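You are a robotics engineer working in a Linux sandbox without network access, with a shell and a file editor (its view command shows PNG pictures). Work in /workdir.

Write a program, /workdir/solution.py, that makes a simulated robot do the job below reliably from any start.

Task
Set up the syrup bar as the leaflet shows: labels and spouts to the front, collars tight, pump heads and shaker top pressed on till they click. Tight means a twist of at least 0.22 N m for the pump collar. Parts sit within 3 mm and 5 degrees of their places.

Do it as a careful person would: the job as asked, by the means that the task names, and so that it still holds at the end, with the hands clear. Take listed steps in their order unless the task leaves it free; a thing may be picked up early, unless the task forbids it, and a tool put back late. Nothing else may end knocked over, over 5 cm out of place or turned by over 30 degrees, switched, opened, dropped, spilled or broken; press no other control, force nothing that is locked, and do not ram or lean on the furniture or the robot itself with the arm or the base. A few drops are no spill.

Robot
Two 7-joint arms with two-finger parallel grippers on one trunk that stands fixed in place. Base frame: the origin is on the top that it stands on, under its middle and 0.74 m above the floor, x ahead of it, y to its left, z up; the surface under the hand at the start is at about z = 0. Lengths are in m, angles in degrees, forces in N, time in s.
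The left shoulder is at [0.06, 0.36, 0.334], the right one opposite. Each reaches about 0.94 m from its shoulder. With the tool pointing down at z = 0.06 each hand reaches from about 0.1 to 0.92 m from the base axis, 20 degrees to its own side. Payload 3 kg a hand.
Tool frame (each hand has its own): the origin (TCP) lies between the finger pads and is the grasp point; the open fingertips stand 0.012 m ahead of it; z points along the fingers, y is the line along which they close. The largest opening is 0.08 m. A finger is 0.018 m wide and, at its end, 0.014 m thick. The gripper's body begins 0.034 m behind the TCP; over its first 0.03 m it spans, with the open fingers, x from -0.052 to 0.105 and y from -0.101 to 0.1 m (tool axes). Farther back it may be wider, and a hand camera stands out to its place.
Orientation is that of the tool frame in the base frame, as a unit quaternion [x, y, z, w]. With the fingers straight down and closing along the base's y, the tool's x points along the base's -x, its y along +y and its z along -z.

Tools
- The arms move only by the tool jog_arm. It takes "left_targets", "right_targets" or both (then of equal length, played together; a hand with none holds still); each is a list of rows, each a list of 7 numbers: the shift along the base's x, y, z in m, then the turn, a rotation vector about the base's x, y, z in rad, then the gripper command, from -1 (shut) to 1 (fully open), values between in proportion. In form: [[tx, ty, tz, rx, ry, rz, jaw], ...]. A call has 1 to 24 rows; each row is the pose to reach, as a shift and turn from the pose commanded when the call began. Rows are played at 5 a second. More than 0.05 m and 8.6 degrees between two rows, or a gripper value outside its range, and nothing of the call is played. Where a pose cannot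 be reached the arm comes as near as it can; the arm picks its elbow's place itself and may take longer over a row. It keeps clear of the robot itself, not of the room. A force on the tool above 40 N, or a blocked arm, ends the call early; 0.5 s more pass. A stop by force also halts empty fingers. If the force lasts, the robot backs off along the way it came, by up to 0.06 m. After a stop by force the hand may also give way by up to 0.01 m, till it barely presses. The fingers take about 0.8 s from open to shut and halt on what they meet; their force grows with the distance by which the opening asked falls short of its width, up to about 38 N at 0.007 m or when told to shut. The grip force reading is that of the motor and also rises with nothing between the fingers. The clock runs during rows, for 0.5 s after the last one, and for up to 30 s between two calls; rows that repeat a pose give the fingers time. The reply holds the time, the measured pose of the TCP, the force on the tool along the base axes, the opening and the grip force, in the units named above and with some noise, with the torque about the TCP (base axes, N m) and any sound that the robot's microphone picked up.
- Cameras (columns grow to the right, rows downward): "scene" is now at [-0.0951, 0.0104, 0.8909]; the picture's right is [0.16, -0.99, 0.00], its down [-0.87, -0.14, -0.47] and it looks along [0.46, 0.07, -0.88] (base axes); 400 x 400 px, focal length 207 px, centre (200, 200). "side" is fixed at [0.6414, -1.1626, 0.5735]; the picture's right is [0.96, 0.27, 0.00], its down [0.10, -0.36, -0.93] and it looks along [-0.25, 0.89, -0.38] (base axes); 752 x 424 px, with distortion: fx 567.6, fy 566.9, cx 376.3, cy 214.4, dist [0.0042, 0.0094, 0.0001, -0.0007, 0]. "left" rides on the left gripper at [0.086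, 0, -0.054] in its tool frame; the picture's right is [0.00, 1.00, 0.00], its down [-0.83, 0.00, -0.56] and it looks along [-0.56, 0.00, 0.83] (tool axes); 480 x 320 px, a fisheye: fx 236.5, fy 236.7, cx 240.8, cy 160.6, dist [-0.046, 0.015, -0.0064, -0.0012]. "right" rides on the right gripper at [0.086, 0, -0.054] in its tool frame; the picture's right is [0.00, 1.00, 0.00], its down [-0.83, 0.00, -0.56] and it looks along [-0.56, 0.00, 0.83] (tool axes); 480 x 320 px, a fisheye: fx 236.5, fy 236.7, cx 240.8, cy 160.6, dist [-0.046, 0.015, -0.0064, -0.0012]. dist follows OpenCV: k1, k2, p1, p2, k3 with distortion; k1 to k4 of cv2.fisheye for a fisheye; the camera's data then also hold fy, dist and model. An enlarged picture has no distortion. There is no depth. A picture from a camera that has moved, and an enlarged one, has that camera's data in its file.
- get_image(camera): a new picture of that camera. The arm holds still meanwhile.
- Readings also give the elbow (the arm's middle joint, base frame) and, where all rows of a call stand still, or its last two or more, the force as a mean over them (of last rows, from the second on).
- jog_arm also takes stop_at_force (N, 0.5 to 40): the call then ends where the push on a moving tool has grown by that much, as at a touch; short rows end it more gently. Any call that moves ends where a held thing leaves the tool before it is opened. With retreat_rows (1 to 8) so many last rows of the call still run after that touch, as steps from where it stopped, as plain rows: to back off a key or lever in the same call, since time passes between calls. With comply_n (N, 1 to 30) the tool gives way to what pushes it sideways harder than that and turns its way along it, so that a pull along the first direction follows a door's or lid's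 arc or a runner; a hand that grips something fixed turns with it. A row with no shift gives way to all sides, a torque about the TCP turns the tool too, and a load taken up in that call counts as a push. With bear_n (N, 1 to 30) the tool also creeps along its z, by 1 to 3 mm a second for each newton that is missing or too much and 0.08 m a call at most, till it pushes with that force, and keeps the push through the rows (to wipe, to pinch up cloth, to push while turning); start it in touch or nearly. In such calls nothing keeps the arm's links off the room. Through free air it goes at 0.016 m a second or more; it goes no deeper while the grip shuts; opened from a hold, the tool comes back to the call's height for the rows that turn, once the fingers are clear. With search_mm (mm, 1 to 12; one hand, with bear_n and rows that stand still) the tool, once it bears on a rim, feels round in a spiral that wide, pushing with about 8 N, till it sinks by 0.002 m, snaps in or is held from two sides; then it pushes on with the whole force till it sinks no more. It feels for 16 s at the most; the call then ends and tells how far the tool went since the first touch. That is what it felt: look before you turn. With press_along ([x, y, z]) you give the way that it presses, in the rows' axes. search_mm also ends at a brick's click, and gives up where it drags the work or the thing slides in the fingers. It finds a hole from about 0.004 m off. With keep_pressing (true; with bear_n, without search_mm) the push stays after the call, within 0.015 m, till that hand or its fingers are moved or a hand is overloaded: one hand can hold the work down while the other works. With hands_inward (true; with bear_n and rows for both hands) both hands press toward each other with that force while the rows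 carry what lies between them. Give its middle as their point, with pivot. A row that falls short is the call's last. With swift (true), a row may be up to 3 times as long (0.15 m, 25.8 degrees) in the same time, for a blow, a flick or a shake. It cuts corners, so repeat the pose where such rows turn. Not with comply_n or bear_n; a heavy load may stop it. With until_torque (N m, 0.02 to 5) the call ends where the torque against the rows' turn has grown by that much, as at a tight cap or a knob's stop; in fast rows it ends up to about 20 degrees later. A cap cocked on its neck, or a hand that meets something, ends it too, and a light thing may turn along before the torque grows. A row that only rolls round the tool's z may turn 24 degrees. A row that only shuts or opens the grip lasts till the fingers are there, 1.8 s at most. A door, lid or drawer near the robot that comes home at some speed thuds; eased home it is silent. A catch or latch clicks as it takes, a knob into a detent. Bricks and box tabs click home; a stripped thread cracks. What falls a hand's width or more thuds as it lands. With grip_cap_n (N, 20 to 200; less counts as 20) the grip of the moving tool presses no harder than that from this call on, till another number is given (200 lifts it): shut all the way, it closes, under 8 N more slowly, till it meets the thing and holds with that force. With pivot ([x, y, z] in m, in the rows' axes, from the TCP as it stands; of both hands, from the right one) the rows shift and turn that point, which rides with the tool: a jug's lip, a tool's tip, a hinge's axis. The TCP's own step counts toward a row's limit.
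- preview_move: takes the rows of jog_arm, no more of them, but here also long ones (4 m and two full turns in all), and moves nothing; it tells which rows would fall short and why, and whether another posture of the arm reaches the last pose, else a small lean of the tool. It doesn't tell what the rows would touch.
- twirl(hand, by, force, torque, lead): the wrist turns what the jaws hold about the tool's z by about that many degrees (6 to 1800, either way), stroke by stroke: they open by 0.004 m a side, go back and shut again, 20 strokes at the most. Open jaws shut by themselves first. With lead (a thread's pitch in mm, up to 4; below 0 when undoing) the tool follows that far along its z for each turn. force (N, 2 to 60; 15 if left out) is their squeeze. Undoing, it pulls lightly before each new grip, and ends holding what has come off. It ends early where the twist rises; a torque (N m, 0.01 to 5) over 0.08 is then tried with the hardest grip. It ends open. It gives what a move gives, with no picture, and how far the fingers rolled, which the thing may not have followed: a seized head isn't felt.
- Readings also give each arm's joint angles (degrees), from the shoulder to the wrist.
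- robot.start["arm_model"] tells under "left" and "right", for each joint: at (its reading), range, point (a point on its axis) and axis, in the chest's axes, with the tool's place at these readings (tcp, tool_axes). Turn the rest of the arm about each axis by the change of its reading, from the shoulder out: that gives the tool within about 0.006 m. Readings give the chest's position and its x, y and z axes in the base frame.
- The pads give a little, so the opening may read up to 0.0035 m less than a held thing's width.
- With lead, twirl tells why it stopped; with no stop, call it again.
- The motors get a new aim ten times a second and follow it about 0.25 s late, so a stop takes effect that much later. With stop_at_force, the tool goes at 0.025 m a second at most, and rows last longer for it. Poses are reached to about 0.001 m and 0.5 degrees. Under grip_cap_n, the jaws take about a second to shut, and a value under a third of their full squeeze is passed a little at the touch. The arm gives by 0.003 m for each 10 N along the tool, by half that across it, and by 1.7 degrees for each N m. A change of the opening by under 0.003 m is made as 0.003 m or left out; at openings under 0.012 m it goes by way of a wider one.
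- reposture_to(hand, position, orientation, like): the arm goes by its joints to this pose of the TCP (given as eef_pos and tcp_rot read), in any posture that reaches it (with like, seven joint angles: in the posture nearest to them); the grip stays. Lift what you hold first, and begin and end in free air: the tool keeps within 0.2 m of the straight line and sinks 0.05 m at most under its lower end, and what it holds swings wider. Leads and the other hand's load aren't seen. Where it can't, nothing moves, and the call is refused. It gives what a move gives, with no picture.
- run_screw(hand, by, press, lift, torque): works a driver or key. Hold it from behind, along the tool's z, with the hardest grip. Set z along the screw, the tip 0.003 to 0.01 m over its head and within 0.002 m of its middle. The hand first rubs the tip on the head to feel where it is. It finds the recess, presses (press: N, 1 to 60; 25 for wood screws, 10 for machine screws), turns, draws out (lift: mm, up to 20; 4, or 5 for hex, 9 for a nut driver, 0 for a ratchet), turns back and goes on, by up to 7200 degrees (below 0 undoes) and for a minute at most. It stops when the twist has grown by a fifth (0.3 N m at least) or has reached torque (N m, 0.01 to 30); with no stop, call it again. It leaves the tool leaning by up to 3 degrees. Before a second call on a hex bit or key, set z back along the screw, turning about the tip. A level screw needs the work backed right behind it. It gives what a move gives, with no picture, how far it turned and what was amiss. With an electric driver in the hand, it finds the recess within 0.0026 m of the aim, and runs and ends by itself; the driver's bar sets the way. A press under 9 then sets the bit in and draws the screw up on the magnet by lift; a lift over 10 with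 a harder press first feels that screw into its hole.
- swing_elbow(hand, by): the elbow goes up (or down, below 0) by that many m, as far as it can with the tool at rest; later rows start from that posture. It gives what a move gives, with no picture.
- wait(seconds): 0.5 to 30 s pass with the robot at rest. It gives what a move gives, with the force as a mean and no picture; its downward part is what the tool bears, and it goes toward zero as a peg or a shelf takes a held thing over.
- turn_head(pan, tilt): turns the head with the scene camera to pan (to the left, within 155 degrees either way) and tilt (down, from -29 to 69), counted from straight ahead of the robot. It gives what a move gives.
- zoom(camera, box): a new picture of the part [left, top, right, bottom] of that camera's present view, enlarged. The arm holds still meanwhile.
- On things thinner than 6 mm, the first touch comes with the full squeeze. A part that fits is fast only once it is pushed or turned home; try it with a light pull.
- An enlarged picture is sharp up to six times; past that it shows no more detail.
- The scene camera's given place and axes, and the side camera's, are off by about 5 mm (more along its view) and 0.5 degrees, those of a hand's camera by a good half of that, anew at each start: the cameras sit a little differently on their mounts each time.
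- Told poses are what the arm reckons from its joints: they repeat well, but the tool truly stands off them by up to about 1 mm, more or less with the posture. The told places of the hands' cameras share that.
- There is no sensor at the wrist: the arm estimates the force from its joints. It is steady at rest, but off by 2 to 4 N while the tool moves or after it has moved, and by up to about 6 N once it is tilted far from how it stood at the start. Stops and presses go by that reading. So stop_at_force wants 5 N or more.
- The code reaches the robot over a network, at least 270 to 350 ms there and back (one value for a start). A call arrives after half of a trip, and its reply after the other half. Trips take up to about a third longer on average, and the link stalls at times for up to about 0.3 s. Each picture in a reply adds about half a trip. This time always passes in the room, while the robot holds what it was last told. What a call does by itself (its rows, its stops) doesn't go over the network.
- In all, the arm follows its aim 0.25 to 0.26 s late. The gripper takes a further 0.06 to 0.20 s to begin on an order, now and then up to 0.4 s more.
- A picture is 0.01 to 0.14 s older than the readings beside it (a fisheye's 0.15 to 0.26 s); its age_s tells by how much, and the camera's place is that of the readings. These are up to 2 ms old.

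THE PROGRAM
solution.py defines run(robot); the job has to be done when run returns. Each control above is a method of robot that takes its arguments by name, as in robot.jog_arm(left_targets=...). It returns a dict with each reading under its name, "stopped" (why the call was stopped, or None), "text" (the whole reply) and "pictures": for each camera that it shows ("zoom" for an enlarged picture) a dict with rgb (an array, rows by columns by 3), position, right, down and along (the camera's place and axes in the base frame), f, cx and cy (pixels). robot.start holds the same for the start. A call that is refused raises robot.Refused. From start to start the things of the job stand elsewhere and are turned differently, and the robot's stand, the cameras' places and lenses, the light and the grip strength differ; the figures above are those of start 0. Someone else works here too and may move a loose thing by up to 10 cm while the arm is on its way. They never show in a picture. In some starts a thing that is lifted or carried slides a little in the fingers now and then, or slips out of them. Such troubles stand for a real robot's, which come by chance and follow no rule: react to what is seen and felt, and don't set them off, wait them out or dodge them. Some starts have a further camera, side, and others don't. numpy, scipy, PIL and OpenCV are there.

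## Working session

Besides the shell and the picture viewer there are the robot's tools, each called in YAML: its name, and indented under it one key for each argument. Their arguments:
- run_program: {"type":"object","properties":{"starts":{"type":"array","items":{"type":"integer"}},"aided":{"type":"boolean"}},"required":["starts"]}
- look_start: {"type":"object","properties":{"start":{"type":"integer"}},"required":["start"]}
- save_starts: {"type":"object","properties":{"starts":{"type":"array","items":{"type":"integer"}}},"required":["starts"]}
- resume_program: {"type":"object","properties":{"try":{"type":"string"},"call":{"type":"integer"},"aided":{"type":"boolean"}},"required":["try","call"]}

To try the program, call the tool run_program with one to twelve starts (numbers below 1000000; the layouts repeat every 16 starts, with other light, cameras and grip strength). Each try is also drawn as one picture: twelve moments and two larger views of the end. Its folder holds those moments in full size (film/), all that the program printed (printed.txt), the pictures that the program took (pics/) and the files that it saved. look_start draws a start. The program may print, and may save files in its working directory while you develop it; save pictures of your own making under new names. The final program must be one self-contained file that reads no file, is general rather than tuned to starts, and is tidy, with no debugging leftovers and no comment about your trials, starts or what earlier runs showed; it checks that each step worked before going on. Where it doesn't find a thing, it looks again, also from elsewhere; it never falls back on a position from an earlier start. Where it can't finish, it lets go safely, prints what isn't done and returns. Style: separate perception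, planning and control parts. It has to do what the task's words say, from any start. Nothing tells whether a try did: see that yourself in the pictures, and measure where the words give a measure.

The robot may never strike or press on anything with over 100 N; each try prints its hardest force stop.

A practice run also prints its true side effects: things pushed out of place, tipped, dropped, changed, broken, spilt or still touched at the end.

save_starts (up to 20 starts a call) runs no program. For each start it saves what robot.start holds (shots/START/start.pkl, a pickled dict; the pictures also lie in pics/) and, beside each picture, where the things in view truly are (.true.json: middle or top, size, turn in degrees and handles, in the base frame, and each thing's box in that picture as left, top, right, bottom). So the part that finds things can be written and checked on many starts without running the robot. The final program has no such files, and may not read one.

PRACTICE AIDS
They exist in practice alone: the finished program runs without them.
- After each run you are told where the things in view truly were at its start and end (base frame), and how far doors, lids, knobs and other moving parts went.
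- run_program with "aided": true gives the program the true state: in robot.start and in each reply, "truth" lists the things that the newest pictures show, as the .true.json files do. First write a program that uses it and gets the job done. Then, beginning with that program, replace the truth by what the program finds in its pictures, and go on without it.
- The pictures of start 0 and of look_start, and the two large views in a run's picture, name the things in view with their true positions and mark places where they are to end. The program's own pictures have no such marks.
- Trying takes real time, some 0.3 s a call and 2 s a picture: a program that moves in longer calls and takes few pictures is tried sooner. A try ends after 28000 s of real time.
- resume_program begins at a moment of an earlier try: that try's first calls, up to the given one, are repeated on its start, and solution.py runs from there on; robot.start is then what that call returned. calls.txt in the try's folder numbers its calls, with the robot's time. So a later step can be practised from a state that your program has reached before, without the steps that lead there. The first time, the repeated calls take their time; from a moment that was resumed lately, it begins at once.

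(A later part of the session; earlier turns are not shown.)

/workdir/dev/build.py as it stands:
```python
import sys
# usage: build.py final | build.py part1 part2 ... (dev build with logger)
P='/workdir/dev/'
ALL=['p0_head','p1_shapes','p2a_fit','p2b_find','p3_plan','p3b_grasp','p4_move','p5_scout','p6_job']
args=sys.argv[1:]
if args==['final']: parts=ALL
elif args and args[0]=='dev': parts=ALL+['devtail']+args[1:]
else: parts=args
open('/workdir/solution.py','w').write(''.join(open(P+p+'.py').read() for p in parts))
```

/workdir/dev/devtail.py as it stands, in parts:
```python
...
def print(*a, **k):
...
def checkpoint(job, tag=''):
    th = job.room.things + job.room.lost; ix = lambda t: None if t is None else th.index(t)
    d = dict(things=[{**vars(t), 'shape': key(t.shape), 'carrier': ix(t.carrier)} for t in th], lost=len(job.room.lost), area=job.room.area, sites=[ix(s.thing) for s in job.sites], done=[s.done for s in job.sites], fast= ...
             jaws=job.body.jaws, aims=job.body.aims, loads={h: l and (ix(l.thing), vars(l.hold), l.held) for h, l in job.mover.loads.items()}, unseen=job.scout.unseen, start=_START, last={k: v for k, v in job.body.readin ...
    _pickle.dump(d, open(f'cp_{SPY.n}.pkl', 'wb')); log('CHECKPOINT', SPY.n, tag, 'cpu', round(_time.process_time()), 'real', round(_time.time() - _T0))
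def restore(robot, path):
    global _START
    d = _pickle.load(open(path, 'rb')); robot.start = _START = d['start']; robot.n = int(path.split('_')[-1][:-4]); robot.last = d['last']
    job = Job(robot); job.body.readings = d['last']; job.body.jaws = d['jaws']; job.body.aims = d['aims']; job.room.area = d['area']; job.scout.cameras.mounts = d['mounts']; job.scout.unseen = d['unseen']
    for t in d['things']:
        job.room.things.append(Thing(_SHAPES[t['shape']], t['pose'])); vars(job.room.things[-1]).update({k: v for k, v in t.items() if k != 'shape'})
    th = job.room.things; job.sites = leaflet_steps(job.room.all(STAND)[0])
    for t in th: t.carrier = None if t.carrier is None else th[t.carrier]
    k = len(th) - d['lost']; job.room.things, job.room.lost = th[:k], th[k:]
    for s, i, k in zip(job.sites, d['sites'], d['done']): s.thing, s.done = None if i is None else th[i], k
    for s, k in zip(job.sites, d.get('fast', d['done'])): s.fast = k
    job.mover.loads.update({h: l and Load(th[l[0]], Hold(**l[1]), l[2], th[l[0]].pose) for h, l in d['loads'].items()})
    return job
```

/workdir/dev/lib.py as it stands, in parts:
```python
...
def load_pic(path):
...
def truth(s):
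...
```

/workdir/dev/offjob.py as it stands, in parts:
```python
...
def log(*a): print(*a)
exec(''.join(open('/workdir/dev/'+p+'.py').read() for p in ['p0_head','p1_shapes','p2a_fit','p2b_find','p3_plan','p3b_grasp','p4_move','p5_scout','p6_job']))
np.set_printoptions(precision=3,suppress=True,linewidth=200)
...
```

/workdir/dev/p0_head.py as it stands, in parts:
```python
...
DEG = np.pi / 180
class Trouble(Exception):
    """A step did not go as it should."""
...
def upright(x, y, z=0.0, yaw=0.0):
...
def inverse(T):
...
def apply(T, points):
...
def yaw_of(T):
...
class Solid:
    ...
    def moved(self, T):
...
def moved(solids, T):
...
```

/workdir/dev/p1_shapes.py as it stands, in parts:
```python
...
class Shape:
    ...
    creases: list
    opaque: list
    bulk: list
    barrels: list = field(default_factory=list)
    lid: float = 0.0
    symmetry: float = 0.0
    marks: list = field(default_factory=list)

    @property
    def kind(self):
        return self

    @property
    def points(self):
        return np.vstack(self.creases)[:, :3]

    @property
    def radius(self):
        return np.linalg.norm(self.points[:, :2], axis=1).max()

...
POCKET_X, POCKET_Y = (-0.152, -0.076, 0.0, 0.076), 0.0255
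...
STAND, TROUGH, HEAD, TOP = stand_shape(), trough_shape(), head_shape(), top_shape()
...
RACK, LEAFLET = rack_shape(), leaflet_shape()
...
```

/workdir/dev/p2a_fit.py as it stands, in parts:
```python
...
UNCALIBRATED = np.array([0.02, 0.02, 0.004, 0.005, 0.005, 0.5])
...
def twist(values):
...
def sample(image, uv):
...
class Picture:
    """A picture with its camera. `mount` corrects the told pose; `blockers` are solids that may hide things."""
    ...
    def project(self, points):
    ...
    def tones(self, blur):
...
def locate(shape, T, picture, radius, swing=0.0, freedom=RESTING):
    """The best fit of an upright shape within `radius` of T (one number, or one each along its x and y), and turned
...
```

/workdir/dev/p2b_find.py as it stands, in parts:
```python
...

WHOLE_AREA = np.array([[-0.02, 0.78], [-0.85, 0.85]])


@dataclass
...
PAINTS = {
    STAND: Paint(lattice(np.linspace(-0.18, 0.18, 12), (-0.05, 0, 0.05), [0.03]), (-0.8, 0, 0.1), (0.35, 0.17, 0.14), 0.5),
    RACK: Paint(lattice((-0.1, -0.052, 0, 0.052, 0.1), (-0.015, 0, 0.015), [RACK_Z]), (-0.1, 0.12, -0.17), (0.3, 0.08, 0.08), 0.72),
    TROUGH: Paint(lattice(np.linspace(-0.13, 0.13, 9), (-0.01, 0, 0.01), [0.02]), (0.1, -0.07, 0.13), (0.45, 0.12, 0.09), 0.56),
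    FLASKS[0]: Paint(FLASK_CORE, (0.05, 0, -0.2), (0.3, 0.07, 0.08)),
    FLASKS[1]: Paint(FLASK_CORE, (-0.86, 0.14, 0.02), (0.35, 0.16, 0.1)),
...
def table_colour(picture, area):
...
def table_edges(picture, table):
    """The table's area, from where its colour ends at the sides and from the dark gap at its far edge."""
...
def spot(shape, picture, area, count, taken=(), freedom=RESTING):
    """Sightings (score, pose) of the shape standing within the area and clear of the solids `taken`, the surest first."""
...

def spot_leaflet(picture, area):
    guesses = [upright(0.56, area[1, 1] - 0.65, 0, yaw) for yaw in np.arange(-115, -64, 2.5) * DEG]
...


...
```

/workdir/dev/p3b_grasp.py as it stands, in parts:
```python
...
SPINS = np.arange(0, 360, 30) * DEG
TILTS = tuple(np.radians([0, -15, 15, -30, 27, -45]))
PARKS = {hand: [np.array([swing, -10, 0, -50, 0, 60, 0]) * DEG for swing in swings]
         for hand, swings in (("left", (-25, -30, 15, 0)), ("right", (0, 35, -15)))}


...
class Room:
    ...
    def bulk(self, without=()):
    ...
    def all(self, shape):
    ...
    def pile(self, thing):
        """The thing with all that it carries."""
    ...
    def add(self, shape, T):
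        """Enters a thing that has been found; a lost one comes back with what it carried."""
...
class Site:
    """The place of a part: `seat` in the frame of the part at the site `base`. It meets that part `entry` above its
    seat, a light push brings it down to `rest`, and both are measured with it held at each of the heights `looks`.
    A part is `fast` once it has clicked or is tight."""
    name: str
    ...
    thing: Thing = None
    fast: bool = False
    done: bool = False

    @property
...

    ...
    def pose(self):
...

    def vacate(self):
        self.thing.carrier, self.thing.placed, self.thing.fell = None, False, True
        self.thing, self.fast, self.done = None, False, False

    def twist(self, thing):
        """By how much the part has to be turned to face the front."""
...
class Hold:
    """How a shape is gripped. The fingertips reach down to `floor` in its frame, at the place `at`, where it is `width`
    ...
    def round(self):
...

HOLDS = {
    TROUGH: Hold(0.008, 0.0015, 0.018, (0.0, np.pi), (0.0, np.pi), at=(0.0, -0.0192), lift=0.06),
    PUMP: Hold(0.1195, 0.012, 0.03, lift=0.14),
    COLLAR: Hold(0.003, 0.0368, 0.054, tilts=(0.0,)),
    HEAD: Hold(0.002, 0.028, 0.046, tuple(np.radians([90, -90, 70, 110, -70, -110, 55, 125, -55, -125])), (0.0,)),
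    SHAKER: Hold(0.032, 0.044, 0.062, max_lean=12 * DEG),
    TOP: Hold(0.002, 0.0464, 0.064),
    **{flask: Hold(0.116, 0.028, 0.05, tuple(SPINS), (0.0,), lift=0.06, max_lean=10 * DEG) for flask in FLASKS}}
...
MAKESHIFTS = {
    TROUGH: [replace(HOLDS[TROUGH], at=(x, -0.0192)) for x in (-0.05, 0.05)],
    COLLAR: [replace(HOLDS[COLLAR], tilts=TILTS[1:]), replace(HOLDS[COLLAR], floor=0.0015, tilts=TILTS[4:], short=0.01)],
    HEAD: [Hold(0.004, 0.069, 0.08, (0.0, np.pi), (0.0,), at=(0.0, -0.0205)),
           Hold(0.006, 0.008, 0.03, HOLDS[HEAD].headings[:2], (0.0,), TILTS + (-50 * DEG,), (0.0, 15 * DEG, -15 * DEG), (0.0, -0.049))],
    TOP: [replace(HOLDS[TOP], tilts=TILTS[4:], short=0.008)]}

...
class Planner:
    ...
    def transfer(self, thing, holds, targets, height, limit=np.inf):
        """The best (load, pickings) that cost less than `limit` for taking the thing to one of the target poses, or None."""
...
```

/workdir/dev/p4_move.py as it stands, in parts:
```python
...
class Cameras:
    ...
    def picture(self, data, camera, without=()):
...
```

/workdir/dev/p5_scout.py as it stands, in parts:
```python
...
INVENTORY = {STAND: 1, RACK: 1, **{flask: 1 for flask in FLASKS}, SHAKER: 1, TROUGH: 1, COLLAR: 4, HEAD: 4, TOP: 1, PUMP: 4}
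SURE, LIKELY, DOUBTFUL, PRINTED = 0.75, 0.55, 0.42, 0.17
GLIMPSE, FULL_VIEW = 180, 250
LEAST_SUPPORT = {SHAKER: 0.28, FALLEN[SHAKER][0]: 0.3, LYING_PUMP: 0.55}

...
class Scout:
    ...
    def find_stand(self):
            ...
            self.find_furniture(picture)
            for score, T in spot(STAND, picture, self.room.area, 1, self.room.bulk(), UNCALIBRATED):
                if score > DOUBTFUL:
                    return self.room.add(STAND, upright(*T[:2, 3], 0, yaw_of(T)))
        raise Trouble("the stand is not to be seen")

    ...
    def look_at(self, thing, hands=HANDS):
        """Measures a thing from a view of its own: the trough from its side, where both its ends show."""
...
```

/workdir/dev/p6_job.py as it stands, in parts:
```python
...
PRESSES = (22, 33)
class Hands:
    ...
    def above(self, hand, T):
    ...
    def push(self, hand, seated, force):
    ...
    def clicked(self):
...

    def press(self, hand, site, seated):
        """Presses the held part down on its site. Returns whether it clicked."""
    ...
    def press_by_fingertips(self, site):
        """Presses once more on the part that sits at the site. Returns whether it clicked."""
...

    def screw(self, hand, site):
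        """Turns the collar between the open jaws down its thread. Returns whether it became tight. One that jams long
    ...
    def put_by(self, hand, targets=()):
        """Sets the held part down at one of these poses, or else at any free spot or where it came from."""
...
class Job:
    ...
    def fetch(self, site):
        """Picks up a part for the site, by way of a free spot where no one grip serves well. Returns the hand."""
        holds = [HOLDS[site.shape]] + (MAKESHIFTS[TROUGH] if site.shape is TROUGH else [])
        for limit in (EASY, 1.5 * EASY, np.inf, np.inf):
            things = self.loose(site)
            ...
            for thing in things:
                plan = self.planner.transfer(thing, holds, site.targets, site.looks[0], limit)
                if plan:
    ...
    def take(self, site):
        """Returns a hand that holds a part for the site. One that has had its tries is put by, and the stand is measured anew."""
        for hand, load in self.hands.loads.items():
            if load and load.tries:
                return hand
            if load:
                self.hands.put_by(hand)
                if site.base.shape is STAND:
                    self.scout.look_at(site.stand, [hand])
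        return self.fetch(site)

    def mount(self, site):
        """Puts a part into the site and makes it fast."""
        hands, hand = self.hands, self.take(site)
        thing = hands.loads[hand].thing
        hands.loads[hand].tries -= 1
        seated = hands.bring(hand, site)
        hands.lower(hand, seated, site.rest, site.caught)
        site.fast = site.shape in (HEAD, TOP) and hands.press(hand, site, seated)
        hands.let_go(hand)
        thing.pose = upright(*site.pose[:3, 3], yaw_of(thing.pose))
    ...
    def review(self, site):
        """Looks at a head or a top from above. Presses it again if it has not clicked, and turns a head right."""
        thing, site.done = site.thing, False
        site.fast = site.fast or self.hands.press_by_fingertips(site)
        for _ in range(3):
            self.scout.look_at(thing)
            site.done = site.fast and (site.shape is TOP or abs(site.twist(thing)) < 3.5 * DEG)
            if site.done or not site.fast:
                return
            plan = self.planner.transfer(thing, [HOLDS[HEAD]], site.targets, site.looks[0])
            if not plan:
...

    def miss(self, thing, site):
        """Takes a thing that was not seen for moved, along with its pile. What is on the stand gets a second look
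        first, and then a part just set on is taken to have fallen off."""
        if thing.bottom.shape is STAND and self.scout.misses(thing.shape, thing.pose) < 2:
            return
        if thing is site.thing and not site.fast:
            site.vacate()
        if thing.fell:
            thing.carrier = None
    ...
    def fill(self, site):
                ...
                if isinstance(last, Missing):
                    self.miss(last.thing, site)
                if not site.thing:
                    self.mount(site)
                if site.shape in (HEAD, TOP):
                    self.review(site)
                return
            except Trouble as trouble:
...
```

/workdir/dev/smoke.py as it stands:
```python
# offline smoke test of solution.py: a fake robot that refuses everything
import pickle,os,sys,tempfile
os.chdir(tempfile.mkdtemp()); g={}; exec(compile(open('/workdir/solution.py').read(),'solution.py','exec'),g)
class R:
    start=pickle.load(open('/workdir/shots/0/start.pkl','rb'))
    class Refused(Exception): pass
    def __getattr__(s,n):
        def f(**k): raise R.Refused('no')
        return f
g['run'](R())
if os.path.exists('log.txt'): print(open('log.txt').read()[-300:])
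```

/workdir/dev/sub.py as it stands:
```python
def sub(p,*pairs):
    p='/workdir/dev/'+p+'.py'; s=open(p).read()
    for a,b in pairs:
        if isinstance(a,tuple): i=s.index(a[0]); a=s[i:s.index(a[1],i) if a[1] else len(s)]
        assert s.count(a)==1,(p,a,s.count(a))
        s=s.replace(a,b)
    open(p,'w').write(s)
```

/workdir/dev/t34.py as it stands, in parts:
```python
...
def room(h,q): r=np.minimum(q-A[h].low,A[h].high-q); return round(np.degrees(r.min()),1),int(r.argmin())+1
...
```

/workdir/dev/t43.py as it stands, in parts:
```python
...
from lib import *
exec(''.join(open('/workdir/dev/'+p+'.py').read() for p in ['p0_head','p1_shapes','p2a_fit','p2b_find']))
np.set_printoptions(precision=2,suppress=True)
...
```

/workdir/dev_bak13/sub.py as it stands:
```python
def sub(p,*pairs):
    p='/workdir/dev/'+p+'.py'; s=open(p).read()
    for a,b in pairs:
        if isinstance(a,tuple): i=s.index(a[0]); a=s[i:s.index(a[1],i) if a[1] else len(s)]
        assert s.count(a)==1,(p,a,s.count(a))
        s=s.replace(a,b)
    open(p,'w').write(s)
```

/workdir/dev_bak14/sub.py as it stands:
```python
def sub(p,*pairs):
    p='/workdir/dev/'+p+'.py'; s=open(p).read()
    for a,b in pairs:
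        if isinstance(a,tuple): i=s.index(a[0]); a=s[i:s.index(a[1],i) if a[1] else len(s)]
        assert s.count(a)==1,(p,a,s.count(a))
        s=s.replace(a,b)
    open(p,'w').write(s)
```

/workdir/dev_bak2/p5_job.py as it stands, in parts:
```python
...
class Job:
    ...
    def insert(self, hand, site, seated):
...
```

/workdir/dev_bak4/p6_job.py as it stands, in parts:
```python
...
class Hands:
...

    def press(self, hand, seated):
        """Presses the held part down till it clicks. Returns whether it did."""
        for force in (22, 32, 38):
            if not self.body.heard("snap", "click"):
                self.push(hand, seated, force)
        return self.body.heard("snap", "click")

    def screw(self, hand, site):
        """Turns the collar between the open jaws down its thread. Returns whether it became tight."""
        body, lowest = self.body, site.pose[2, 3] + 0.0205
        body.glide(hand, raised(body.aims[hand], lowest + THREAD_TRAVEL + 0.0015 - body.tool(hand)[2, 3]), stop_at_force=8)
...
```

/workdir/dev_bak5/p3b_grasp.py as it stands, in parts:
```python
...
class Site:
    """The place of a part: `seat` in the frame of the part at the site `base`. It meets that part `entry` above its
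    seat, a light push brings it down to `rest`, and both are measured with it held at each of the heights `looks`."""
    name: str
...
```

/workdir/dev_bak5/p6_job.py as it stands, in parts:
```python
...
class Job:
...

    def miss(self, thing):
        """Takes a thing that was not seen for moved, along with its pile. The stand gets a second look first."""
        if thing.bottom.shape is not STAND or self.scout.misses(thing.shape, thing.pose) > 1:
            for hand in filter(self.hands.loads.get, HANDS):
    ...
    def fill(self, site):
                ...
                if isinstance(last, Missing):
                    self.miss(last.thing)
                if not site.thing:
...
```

```bash
cd /workdir; cp -r dev dev_bak15 2>/dev/null; grep -n "POCKET_X\b" dev/p*.py | head; grep -n "DOUBTFUL\|SURE\b" dev/p*.py | head -20
cat > /tmp/e1.py <<'EOF'
exec(open('/workdir/dev/sub.py').read())
sub('p2b_find', ('''def spot_leaflet(picture, area):''', '''def spot_stand(picture, area, taken):
    """The fit of the stand, or None. Its edges fit nearly as well one pocket further on, but there the table shows at one end."""
    table, pitch = table_colour(picture, area), POCKET_X[1] - POCKET_X[0]

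    def merit(fit):
        colours = sample(picture.tones(1).image, picture.project(apply(fit.pose, PAINTS[STAND].core)))
        return fit.support + np.mean((colours - table).mean(-1) < -0.3)

    guesses = [T @ upright(x, 0) for score, T in spot(STAND, picture, area, 1, taken, UNCALIBRATED)[:2] if score > DOUBTFUL
               for x in (0, -pitch, pitch)]
    return max((locate(STAND, T, picture, 0.025, 1.5 * DEG, UNCALIBRATED) for T in guesses), key=merit, default=None)


def spot_leaflet(picture, area):'''),
('''WHOLE_AREA = np.array([[-0.02, 0.78], [-0.85, 0.85]])
''','''WHOLE_AREA = np.array([[-0.02, 0.78], [-0.85, 0.85]])
SURE, LIKELY, DOUBTFUL = 0.75, 0.55, 0.42
'''))
sub('p5_scout', ('''SURE, LIKELY, DOUBTFUL, PRINTED = 0.75, 0.55, 0.42, 0.17
GLIMPSE, FULL_VIEW = 180, 250
''','''PRINTED, GLIMPSE, FULL_VIEW = 0.17, 180, 250
'''),
('''            for score, T in spot(STAND, picture, self.room.area, 1, self.room.bulk(), UNCALIBRATED):
                if score > DOUBTFUL:
                    return self.room.add(STAND, upright(*T[:2, 3], 0, yaw_of(T)))
''','''            fit = spot_stand(picture, self.room.area, self.room.bulk())
            if fit:
                return self.room.add(STAND, upright(*fit.pose[:2, 3], 0, yaw_of(fit.pose)))
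'''))
EOF
python3 /tmp/e1.py
cat > dev/t44.py <<'EOF'
import sys,time; sys.path.insert(0,'/workdir/dev')
from lib import *
exec(''.join(open('/workdir/dev/'+p+'.py').read() for p in ['p0_head','p1_shapes','p2a_fit','p2b_find']))
np.set_printoptions(precision=1,suppress=True)
runs=[d for r in sys.argv[2:] for d in sorted(glob.glob(f'/workdir/runs/{r}_start*'))][int(sys.argv[1])::2]
for d in runs:
    s=int(d.split('start')[1]); st=[t for t in truth(s) if t['name']=='syrup stand'][0]; S=upright(*st['centre'][:2],0,st['yaw']*DEG)
    fs=sorted(glob.glob(d+'/pics/*_zoom.png'),key=lambda f:int(f.split('/')[-1].split('_')[0]))
    if len(fs)<8: continue
    t=[load_pic(f) for f in fs[:8]]; D=dict(t[0]); D['rgb']=np.vstack([np.hstack([p['rgb'] for p in t[4*j:4*j+4]]) for j in (0,1)])
    P=Picture(D,'scene'); t0=time.time()
    area=table_edges(P,table_colour(P,np.array([[0.1,0.5],[-0.45,0.4]])))
    L=spot_leaflet(P,area); t1=time.time()
    f=spot_stand(P,area,moved(LEAFLET.bulk,L.pose))
    E=inverse(S)@f.pose
    print(d[14:],'%.2f'%f.support,E[:3,3]*1000,'%.1f'%np.degrees(yaw_of(E)),round(time.time()-t1),flush=True)
EOF
export OMP_NUM_THREADS=1 OPENBLAS_NUM_THREADS=1
(python3 dev/t44.py 0 047 046 044 > /tmp/o0.txt 2>&1 &) ; python3 dev/t44.py 1 047 046 044 > /tmp/o1.txt 2>&1; sleep 5; cat /tmp/o0.txt /tmp/o1.txt
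```

```text
dev/p1_shapes.py:116:POCKET_X, POCKET_Y = (-0.152, -0.076, 0.0, 0.076), 0.0255
dev/p1_shapes.py:128:    for x in POCKET_X:
dev/p3b_grasp.py:137:    flasks = [Site(shape.name, shape, base, (x, POCKET_Y, FLOOR_Z), 0.028, (0.058, 0.033)) for shape, x in zip(FLASKS, POCKET_X)]
dev/p5_scout.py:8:SURE, LIKELY, DOUBTFUL, PRINTED = 0.75, 0.55, 0.42, 0.17
dev/p5_scout.py:126:                if score > DOUBTFUL:
dev/p5_scout.py:176:                if score > (SURE if shape is kind or picture.camera == "scene" else LIKELY) and self.lacking(kind):
dev/p5_scout.py:180:                if score > DOUBTFUL and (picture.camera == "scene" or apart(T, upright(*area.mean(1))) > 0.07):
047_start400 0.61 [ 4.8 -6.7 -8.6] -0.1 8
047_start402 0.69 [ 3.2 -4.7  0.9] -0.2 8
047_start404 0.66 [ 6.1  0.5 -5.4] 1.1 6
047_start406 0.67 [-8.6 -9.5 -0.2] -0.2 6
047_start408 0.65 [-3.6  0.7  4.2] 0.0 7
046_start228 0.66 [7.9 5.8 3.6] 0.6 6
046_start230 0.68 [10.9 -3.5  3.9] -0.4 8
046_start232 0.64 [0.4 2.3 2.5] 0.0 13
046_start234 0.61 [0.9 5.1 2.7] -0.3 7
046_start236 0.61 [  3.5 -10.6   7.2] 0.1 7
044_start218 0.59 [ 2.6 -0.9  2.7] -0.7 6
044_start220 0.65 [-8.7  9.7 -0.3] 0.3 7
044_start222 0.63 [ 7.4 -2.  -3.5] -0.5 8
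044_start224 0.66 [ -1.4 -11.9  -5.1] 0.4 13
044_start226 0.63 [  0.4 -10.8  -0.5] 0.3 10
047_start401 0.68 [  1.8 -10.6   2.4] -0.1 14
047_start403 0.73 [-17.9  -5.    2.7] -0.1 8
047_start405 0.64 [-7.2  2.7 -0.9] -0.6 8
047_start407 0.67 [ 6.4 -1.9  6.2] 0.5 14
047_start409 0.60 [-0.9  3.  -1.1] 0.5 8
046_start229 0.62 [-0.4  5.1 -2. ] -0.2 8
046_start231 0.63 [-7.9  5.5 10.4] 0.5 13
046_start233 0.64 [ 0.  -0.5 -8.5] 0.5 6
046_start235 0.65 [-8.7  4.4 -4.1] -0.1 8
046_start237 0.66 [  2.   -9.1 -10.3] 0.8 6
044_start219 0.68 [-0.   0.5 -5.8] -0.5 6
044_start221 0.64 [-3.9 -2.8  5.7] 0.5 7
044_start223 0.66 [-2.1 -6.8  6.9] 0.4 14
044_start225 0.66 [-2.2 -2.7  2.8] 0.8 9
044_start227 0.71 [-3.3  5.3  0.5] 0.5 8
```

```bash
cd /workdir; grep -l "j=-0.95" runs/0[2-4]*/log.txt | head -20
cat > /tmp/e2.py <<'EOF'
exec(open('/workdir/dev/sub.py').read())
s=open('/workdir/dev/p6_job.py').read()
a=s.index('    def press(self, hand, site, seated):'); b=s.index('    def screw(self, hand, site):')
sub('p6_job', (s[a:b], '''    def press(self, hand, seated):
        """Presses the held part down till it clicks. One that does not click is to be put by and gripped anew."""
        for force in PRESSES:
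            if not self.clicked():
                self.push(hand, seated, force)
        if not self.clicked():
            self.loads[hand].tries = 0
            raise Trouble(f"the {self.loads[hand].thing.shape.name} does not click")

'''),
('''        site.fast = site.shape in (HEAD, TOP) and hands.press(hand, site, seated)
''','''        if site.shape in (HEAD, TOP):
            hands.press(hand, seated)
'''),
('''        """Looks at a head or a top from above. Presses it again if it has not clicked, and turns a head right."""
        thing, site.done = site.thing, False
        site.fast = site.fast or self.hands.press_by_fingertips(site)
        for _ in range(3):
            self.scout.look_at(thing)
            site.done = site.fast and (site.shape is TOP or abs(site.twist(thing)) < 3.5 * DEG)
            if site.done or not site.fast:
                return
''','''        """Looks at a head or a top from above, and turns a head right."""
        thing, site.done = site.thing, False
        for _ in range(3):
            self.scout.look_at(thing)
            site.done = site.shape is TOP or abs(site.twist(thing)) < 3.5 * DEG
            if site.done:
                return
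'''),
('''    def miss(self, thing, site):
        """Takes a thing that was not seen for moved, along with its pile. What is on the stand gets a second look
        first, and then a part just set on is taken to have fallen off."""
''','''    def miss(self, thing):
        """Takes a thing that was not seen for moved, along with its pile. What is on the stand gets a second look first."""
'''),
('''        if thing is site.thing and not site.fast:
            site.vacate()
''',''),
('self.miss(last.thing, site)','self.miss(last.thing)'),
('''        holds = [HOLDS[site.shape]] + (MAKESHIFTS[TROUGH] if site.shape is TROUGH else [])
        for limit in''','''        for limit in'''),
('''plan = self.planner.transfer(thing, holds, site.targets, site.looks[0], limit)''','''plan = self.planner.transfer(thing, site.holds, site.targets, site.looks[0], limit)'''),
('''plan = self.planner.transfer(thing, [HOLDS[HEAD]], site.targets, site.looks[0])''','''plan = self.planner.transfer(thing, site.holds, site.targets, site.looks[0])'''),
('''        """Returns a hand that holds a part for the site. One that has had its tries is put by, and the stand is measured anew."""
        for hand, load in self.hands.loads.items():
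            if load and load.tries:
                return hand
            if load:
                self.hands.put_by(hand)
                if site.base.shape is STAND:
                    self.scout.look_at(site.stand, [hand])
        return self.fetch(site)
''','''        """Returns a hand that holds a part for the site. One that has had its tries is put by, and the stand is measured anew.
        Where there is no way to put it by, it gets another try."""
        for hand, load in self.hands.loads.items():
            if load and load.tries:
                return hand
            if load:
                try:
                    self.hands.put_by(hand)
                except NoWay:
                    load.tries = int(load.hold in site.holds)
                    raise
                if site.base.shape is STAND:
                    self.scout.look_at(site.stand, [hand])
        return self.fetch(site)
'''))
sub('p3b_grasp', ('''each of the heights `looks`.
    A part is `fast` once it has clicked or is tight."""''','''each of the heights `looks`."""'''),
('''    fast: bool = False
''',''),
('''    def vacate(self):
        self.thing.carrier, self.thing.placed, self.thing.fell = None, False, True
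        self.thing, self.fast, self.done = None, False, False

''',''),
('''    @property
    def targets(self):''','''    @property
    def holds(self):
        """The holds by which the part can be fitted."""
        return [HOLDS[self.shape]] + (MAKESHIFTS[TROUGH] if self.shape is TROUGH else [])

    @property
    def targets(self):'''),
('''TILTS = tuple(np.radians([0, -15, 15, -30, 27, -45]))
''','''TILTS = tuple(np.radians([0, -15, 15, -30, 27, -45]))
GRAZING = TILTS[4]
CLEAR_TILTS = tuple(tilt for tilt in TILTS if tilt != GRAZING)
'''),
('''-70, -110, 55, 125, -55, -125])), (0.0,)),''','''-70, -110, 55, 125, -55, -125])), (0.0,), CLEAR_TILTS),'''),
('''TOP: Hold(0.002, 0.0464, 0.064),''','''TOP: Hold(0.002, 0.0464, 0.064, tilts=CLEAR_TILTS),'''),
('''    HEAD: [Hold(0.004, 0.069, 0.08,''','''    HEAD: [replace(HOLDS[HEAD], tilts=(GRAZING,)), Hold(0.004, 0.069, 0.08,'''),
('''    TOP: [replace(HOLDS[TOP], tilts=TILTS[4:], short=0.008)]}''','''    TOP: [replace(HOLDS[TOP], tilts=(GRAZING,)), replace(HOLDS[TOP], tilts=TILTS[4:], short=0.008)]}'''),
('''HOLDS = {
''','''# At the grazing tilt the hand's camera sees a head or a top edge-on, and can't tell how it sits in the fingers.
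HOLDS = {
'''))
d=open('/workdir/dev/devtail.py').read()
d=d.replace(", fast=[s.fast for s in job.sites]","").replace("    for s, k in zip(job.sites, d.get('fast', d['done'])): s.fast = k\n","")
open('/workdir/dev/devtail.py','w').write(d)
EOF
python3 /tmp/e2.py; grep -n "fast\b\|vacate\|fingertips" dev/p*.py; python3 dev/build.py dev; python3 dev/smoke.py; cat dev/kin.py | head -60
```

```text
dev/p3b_grasp.py:148:    """How a shape is gripped. The fingertips reach down to `floor` in its frame, at the place `at`, where it is `width`
dev/p6_job.py:325:        """Puts a part into the site and makes it fast."""
Stopped: the table could not be surveyed.
Not done, or not confirmed: drip trough, cake batter flask, chocolate flask, raspberry flask, mint flask, pump of the cake batter flask, pump of the chocolate flask, pump of the raspberry flask, pump of the mint flask, collar of the cake batter flask, collar of the chocolate flask, collar of the raspberry flask, collar of the mint flask, head of the cake batter flask, head of the chocolate flask, head of the raspberry flask, head of the mint flask, sprinkle shaker, shaker top.
f the mint flask, collar of the cake batter flask, collar of the chocolate flask, collar of the raspberry flask, collar of the mint flask, head of the cake batter flask, head of the chocolate flask, head of the raspberry flask, head of the mint flask, sprinkle shaker, shaker top.
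REAL 0 cpu 1 MB 97

# kinematic dry run of the whole job from an explored room: python3 dev/kin.py START...
import sys,glob,json,time
exec(open('/workdir/dev/offjob.py').read())
def dry(path,start,verbose=False):
    job=restore(path); body=job.body; room=job.room
    tr=json.load(open(f'/workdir/shots/{start%16}/pics/000_scene.true.json'))['things']
    for cam in ('left','right','side'):
        try: tr+=json.load(open(f'/workdir/shots/{start%16}/pics/000_{cam}.true.json'))['things']
        except FileNotFoundError: pass
    for sh in FLASKS:
        x=next((t for t in tr if t['name']==sh.name.replace(' flask',' syrup flask')),None)
        if x and not room.all(sh): room.add(sh,upright(*x['centre'][:2],0,x['yaw']*DEG))
        if x: room.all(sh)[0].pose=upright(*room.all(sh)[0].pose[:2,3],0,x['yaw']*DEG)
    if start==6: room.all(TROUGH)[0].pose=upright(.174,-.002,0,54*DEG)
    stats=dict(rep=0,jog=0,deg=0)
    def call(name,**k):
        if name=='reposture_to':
            h=k['hand']; q=body.arms[h].from_readings(np.array(k['like'])); stats['deg']+=np.degrees(np.abs(q-body.posture(h)).max()); setq(job,h,q); stats['rep']+=1
        elif name=='jog_arm':
            h='left' if 'left_targets' in k else 'right'; row=np.array(k[h+'_targets'][-1]); A=body.aims[h]; a=body.arms[h]
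            B=pose(A[:3,3]+row[:3],Rotation.from_rotvec(row[3:6]).as_matrix()@A[:3,:3])
            tr_,ok=a.follow(body.posture(h)[None],[body.tool(h),B]); q=a.step_to(tr_[-1,0],B)[0]
            if np.abs(a.tool(q)-B).max()>.002 or a.joint_room(q)<0: print('   JOG FAILS',h,ok,[f.name for f in __import__('traceback').extract_stack()][-6:-2],np.degrees(body.posture(h)).round(),np.degrees(q).round(),row)
            setq(job,h,q); body.aims[h]=A; stats['jog']+=1
            body.readings[h+'_width']=(row[6]+1)*.04 if row[6]>-1 else stats['w']
        body.readings={**body.readings,'stopped':None}; body.sounds.append('snap')
        return body.readings
    body.call=call
    sc=job.scout; sc.inspect=lambda *a,**k:None; sc.inspect_load=lambda *a,**k:None; sc.read_label=lambda f,**k:None
    hands=job.hands; hands.push=lambda hand,seated,force: body.move(hand,seated); hands.screw=hands.straighten=lambda *a:True
    job.check=lambda *a:True
    _pick=hands.pick; out=[]
    def pick(load,picks):
        stats['w']=load.hold.width; tilt=np.degrees(np.arcsin(np.clip(load.grip[2,0],-1,1)))*-1
        out.append(f"{picks[0].hand[0]}{'/%d'%round(tilt) if abs(tilt)>1 else ''}{'S' if load.hold.short or load.hold.at!=HOLDS[load.thing.shape].at else ''}:{picks[0].cost:.1f}"); return _pick(load,picks)
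    hands.pick=pick
    _put=hands.put_by
    def put(*a): out.append('by'); return _put(*a)
    hands.put_by=put
    globals()['ATTEMPTS']=2
    t0=time.time()
    for s in job.sites:
        if s.thing: continue
        out.append('|'+s.name[:2]); t1=time.time()
        try: job.fill(s)
        except Trouble as e:
            out.append(f'FAIL {e} {[np.round(t.pose[:2,3],3).tolist() for t in room.all(s.shape) if not t.placed]}'); break
        if time.time()-t1>15: out.append(f'({time.time()-t1:.0f}s)')
    print(start,f'cpu {time.time()-t0:.0f}',{k:round(v) for k,v in stats.items() if k!='w'},' '.join(out),flush=True)
    return job
if __name__=='__main__':
  for s in map(int,sys.argv[1:]):
    path={2:'runs/020_start2',4:'runs/020_start4',103:'runs/027_start103'}.get(s) or sorted(glob.glob(f'runs/02[34]_start{s}'))[-1]
    dry(min(glob.glob(path+'/cp_*.pkl'),key=lambda p:int(p.split('_')[-1][:-4])),s)
```

```bash
cd /workdir; export OMP_NUM_THREADS=1 OPENBLAS_NUM_THREADS=1; ls -d runs/02[034]_* | tr '\n' ' '; cat dev/offjob.py | head -30; (timeout 560 python3 dev/kin.py 0 3 6 1 5 7 8 > /tmp/k0.txt 2>&1 &); timeout 550 python3 dev/kin.py 9 10 11 12 13 14 15 > /tmp/k1.txt 2>&1; sleep 8; cut -c1-400 /tmp/k0.txt /tmp/k1.txt
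```

```text
runs/020_start0 runs/020_start2 runs/020_start4 runs/020_start5 runs/023_start0 runs/023_start1 runs/023_start10 runs/023_start11 runs/023_start12 runs/023_start13 runs/023_start3 runs/023_start5 runs/023_start6 runs/023_start7 runs/023_start8 runs/023_start9 runs/024_start2 # offline job from a checkpoint
import pickle,time,sys
def log(*a): print(*a)
exec(''.join(open('/workdir/dev/'+p+'.py').read() for p in ['p0_head','p1_shapes','p2a_fit','p2b_find','p3_plan','p3b_grasp','p4_move','p5_scout','p6_job']))
np.set_printoptions(precision=3,suppress=True,linewidth=200)
def key(s): return s.name if s is s.kind else f'{s.name}#{FALLEN[s.kind].index(s)}'
_SHAPES = {key(s): s for s in [STAND, TROUGH, HEAD, TOP, RACK, LEAFLET, PUMP, COLLAR, SHAKER] + FLASKS + sum(FALLEN.values(), [])}
_SHAPES['x'] = Shape('x', HEAD.creases, HEAD.opaque, HEAD.bulk)
def restore(path):
    d = pickle.load(open(path, 'rb'))
    class R: start=d['start']
    job = Job(R); job.body.readings = dict(d['last']); job.body.jaws = d['jaws']; job.body.aims = d['aims']; job.room.area = d['area']; job.scout.cameras.mounts = d['mounts']; job.scout.unseen = d['unseen']
    for t in d['things']:
        job.room.things.append(Thing(_SHAPES[t['shape']], t['pose'])); vars(job.room.things[-1]).update({k: v for k, v in t.items() if k != 'shape'})
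    th = job.room.things; job.sites = leaflet_steps(job.room.all(STAND)[0])
    for t in th: t.carrier = None if t.carrier is None else th[t.carrier]
    k = len(th) - d['lost']; job.room.things, job.room.lost = th[:k], th[k:]
    for s, i in zip(job.sites, d['sites']): s.thing = None if i is None else th[i]
    job.mover.loads.update({h: l and Load(th[l[0]], Hold(**l[1]), l[2]) for h, l in d['loads'].items()})
    return job
def setq(job,hand,q):
    b=job.body; a=b.arms[hand]; T=a.tool(q)
    b.readings={**b.readings,hand+'_joint angles':a.to_readings(q),hand+'_eef_pos':T[:3,3],hand+'_tcp_rot':Rotation.from_matrix(T[:3,:3]).as_quat()}
    b.aims[hand]=T
Traceback (most recent call last):
  File "/workdir/dev/kin.py", line 54, in <module>
    dry(min(glob.glob(path+'/cp_*.pkl'),key=lambda p:int(p.split('_')[-1][:-4])),s)
    ~~~^^^^^^^^^^^^^^^^^^^^^^^^^^^^^^^^^^^^^^^^^^^^^^^^^^^^^^^^^^^^^^^^^^^^^^^^^^^^
  File "/workdir/dev/kin.py", line 45, in dry
    try: job.fill(s)
         ~~~~~~~~^^^
  File "<string>", line 2483, in fill
  File "<string>", line 2415, in mount
  File "<string>", line 2411, in take
  File "<string>", line 2372, in fetch
  File "/workdir/dev/kin.py", line 35, in pick
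    out.append(f"{picks[0].hand[0]}{'/%d'%round(tilt) if abs(tilt)>1 else ''}{'S' if load.hold.short or load.hold.at!=HOLDS[load.thing.shape].at else ''}:{picks[0].cost:.1f}"); return _pick(load,picks)
                                                                                                                                                                                        ~~~~~^^^^^^^^^^^^
  File "<string>", line 2150, in pick
  File "<string>", line 2129, in straddle
  File "<string>", line 2004, in check_ends
  File "<string>", line 1710, in overview
  File "<string>", line 1704, in zoom
KeyError: 'pictures'
Traceback (most recent call last):
  File "/workdir/dev/kin.py", line 54, in <module>
    dry(min(glob.glob(path+'/cp_*.pkl'),key=lambda p:int(p.split('_')[-1][:-4])),s)
    ~~~^^^^^^^^^^^^^^^^^^^^^^^^^^^^^^^^^^^^^^^^^^^^^^^^^^^^^^^^^^^^^^^^^^^^^^^^^^^^
  File "/workdir/dev/kin.py", line 45, in dry
    try: job.fill(s)
         ~~~~~~~~^^^
  File "<string>", line 2483, in fill
  File "<string>", line 2415, in mount
  File "<string>", line 2411, in take
  File "<string>", line 2372, in fetch
  File "/workdir/dev/kin.py", line 35, in pick
    out.append(f"{picks[0].hand[0]}{'/%d'%round(tilt) if abs(tilt)>1 else ''}{'S' if load.hold.short or load.hold.at!=HOLDS[load.thing.shape].at else ''}:{picks[0].cost:.1f}"); return _pick(load,picks)
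                                                                                                                                                                                        ~~~~~^^^^^^^^^^^^
  File "<string>", line 2150, in pick
  File "<string>", line 2129, in straddle
  File "<string>", line 2004, in check_ends
  File "<string>", line 1710, in overview
  File "<string>", line 1704, in zoom
KeyError: 'pictures'
```

```bash
cd /workdir; export OMP_NUM_THREADS=1 OPENBLAS_NUM_THREADS=1
python3 - <<'EOF'
s=open('dev/kin.py').read()
s=s.replace("sc=job.scout; sc.inspect=","sc=job.scout; sc.check_ends=lambda *a:None; sc.inspect=")
s=s.replace("""path={2:'runs/020_start2',4:'runs/020_start4',103:'runs/027_start103'}.get(s) or sorted(glob.glob(f'runs/02[34]_start{s}'))[-1]""",
"""path=[d for d in sorted(glob.glob('runs/04[246]_start*')+glob.glob('runs/03[68]_start*')) if int(d.split('start')[1])%16==s and glob.glob(d+'/cp_*.pkl')][-1]""")
s=s.replace("    if start==6: room.all(TROUGH)[0].pose=upright(.174,-.002,0,54*DEG)\n","")
open('dev/kin.py','w').write(s)
EOF
(timeout 560 python3 dev/kin.py 0 3 6 1 5 7 8 2 > /tmp/k0.txt 2>&1 &); timeout 550 python3 dev/kin.py 9 10 11 12 13 14 15 4 > /tmp/k1.txt 2>&1; sleep 15; cut -c1-420 /tmp/k0.txt /tmp/k1.txt
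```

```text
0 cpu 90 {'rep': 118, 'jog': 231, 'deg': 4868} |dr l:1.8 |ca l:1.1 |ch r:1.3 |ra l/-15:2.2 |mi r/15:2.1 |pu r:1.6 |pu r:1.7 |pu r:1.7 |pu r:1.7 |co l:2.1 |co l:2.8 |co l/27:3.8 by l:2.0 |co l/-45:3.1 by l:1.9 |he r:2.2 |he r/15:2.1 |he r/-15:2.1 |he r:5.0 |sp l/15:1.9 |sh l/-45:2.4
3 cpu 106 {'rep': 129, 'jog': 239, 'deg': 5532} |dr l:1.9 |ca l:2.7 |ch l:2.2 |ra l:1.1 |mi l/-15:1.5 |pu r/-30:1.2 |pu r/-15:1.2 |pu r/-15:1.3 |pu r:1.6 |co l:5.2 |co r:2.7 |co r/-45:2.7 by l:2.0 |co r/-30:2.8 by r:2.4 |he r/-15:5.4 |he r:2.3 |he r/-15:2.2 |he r/15S:6.3 by r:2.8 (16s) |sp r/15:1.4 |sh l/15:5.5
6 cpu 95 {'rep': 116, 'jog': 249, 'deg': 4823} |dr r/-15:1.5 |ca r:1.1 |ch l:1.1 |ra l:1.0 |mi l:1.1 |pu l/15:1.5 |pu r/-15:1.4 |pu r:1.8 |pu r:1.6 |co l/15:2.2 by l:2.4 |co l/15:2.6 by l:2.4 |co l/-30:3.0 by l:2.2 |co r/-45:1.9 by r:2.5 |he r:2.2 |he r/15:1.9 |he l:2.2 |he l/-30:2.2 |sp l/-30:1.8 |sh l:2.1
9 cpu 113 {'rep': 109, 'jog': 230, 'deg': 4941} |dr l:2.6 |ca r/27:1.9 |ch r:1.3 |ra l:1.3 |mi r:1.3 |pu r:1.8 |pu r:1.9 |pu r/-15:1.3 |pu r/-15:1.3 |co l:5.9 |co r:5.6 |co l/27:1.8 by l:2.2 |co l/-30:2.6 by l:1.9 |he r:2.2 |he r:2.2 |he l:2.2 |he l/15:2.0 |sp l/15:2.4 |sh l/-15:2.1
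10 cpu 101 {'rep': 112, 'jog': 230, 'deg': 4961} |dr r:1.5 |ca l:1.2 |ch r/15:1.9 |ra l/-30:2.6 |mi l:2.1 |pu l:2.1 |pu l/15:1.5 |pu l/15:1.7 |pu r:2.1 |co l:2.0 |co l:2.2 |co l:4.8 |co l/27S:3.5 by l:1.9 |he r/15:2.0 |he r:2.8 |he l:2.2 |he r/15S:2.7 by r:2.2 |sp l/-30:1.7 |sh l/-15:1.7
Traceback (most recent call last):
  File "/workdir/dev/kin.py", line 53, in <module>
    dry(min(glob.glob(path+'/cp_*.pkl'),key=lambda p:int(p.split('_')[-1][:-4])),s)
    ~~~^^^^^^^^^^^^^^^^^^^^^^^^^^^^^^^^^^^^^^^^^^^^^^^^^^^^^^^^^^^^^^^^^^^^^^^^^^^^
  File "/workdir/dev/kin.py", line 44, in dry
    try: job.fill(s)
         ~~~~~~~~^^^
  File "<string>", line 2483, in fill
  File "<string>", line 2415, in mount
  File "<string>", line 2411, in take
  File "<string>", line 2366, in fetch
  File "<string>", line 2360, in loose
  File "<string>", line 1950, in find
  File "<string>", line 1939, in search
  File "<string>", line 1967, in look_round
  File "<string>", line 1723, in closeup
  File "<string>", line 1704, in zoom
KeyError: 'pictures'
```

```bash
cd /workdir; cut -c1-420 /tmp/k0.txt; pgrep -af kin.py; ls runs | tail -3; grep -c "spot_stand" solution.py; grep -c "development logger" solution.py
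```

```text
0 cpu 90 {'rep': 118, 'jog': 231, 'deg': 4868} |dr l:1.8 |ca l:1.1 |ch r:1.3 |ra l/-15:2.2 |mi r/15:2.1 |pu r:1.6 |pu r:1.7 |pu r:1.7 |pu r:1.7 |co l:2.1 |co l:2.8 |co l/27:3.8 by l:2.0 |co l/-45:3.1 by l:1.9 |he r:2.2 |he r/15:2.1 |he r/-15:2.1 |he r:5.0 |sp l/15:1.9 |sh l/-45:2.4
3 cpu 106 {'rep': 129, 'jog': 239, 'deg': 5532} |dr l:1.9 |ca l:2.7 |ch l:2.2 |ra l:1.1 |mi l/-15:1.5 |pu r/-30:1.2 |pu r/-15:1.2 |pu r/-15:1.3 |pu r:1.6 |co l:5.2 |co r:2.7 |co r/-45:2.7 by l:2.0 |co r/-30:2.8 by r:2.4 |he r/-15:5.4 |he r:2.3 |he r/-15:2.2 |he r/15S:6.3 by r:2.8 (16s) |sp r/15:1.4 |sh l/15:5.5
6 cpu 95 {'rep': 116, 'jog': 249, 'deg': 4823} |dr r/-15:1.5 |ca r:1.1 |ch l:1.1 |ra l:1.0 |mi l:1.1 |pu l/15:1.5 |pu r/-15:1.4 |pu r:1.8 |pu r:1.6 |co l/15:2.2 by l:2.4 |co l/15:2.6 by l:2.4 |co l/-30:3.0 by l:2.2 |co r/-45:1.9 by r:2.5 |he r:2.2 |he r/15:1.9 |he l:2.2 |he l/-30:2.2 |sp l/-30:1.8 |sh l:2.1
1 cpu 145 {'rep': 123, 'jog': 249, 'deg': 5168} |dr l/-15:1.4 |ca r/27:1.6 |ch r:1.8 |ra r:1.1 |mi r/-15:1.1 |pu r:1.9 |pu r:1.7 |pu r:1.6 |pu r/-15:1.3 |co r:2.5 |co r/-45:2.4 by r:2.3 (22s) |co r/-45:1.9 by r:2.3 (20s) |co l/27S:3.4 by l:2.3 (23s) |he r:2.2 |he r:2.1 |he l/-15:3.2 |he r:4.3 |sp r/15:1.5 |sh l/27:2.1 by l:2.5 (17s)
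5 cpu 93 {'rep': 113, 'jog': 241, 'deg': 4883} |dr l/-15:1.4 |ca l:1.3 |ch l:1.4 |ra l:1.1 |mi l:2.0 |pu r:1.9 |pu r:1.8 |pu r:1.8 |pu r:1.8 |co l:2.3 |co l/27:1.8 by l:2.5 |co r/-45:2.3 by r:2.1 |co r/-15:2.7 by r:2.0 |he r:2.2 |he r/15:1.9 |he l:2.3 |he l/-30:3.1 |sp r/27:2.9 |sh r/-30:2.0
047_start407
047_start408
047_start409
2
1
```

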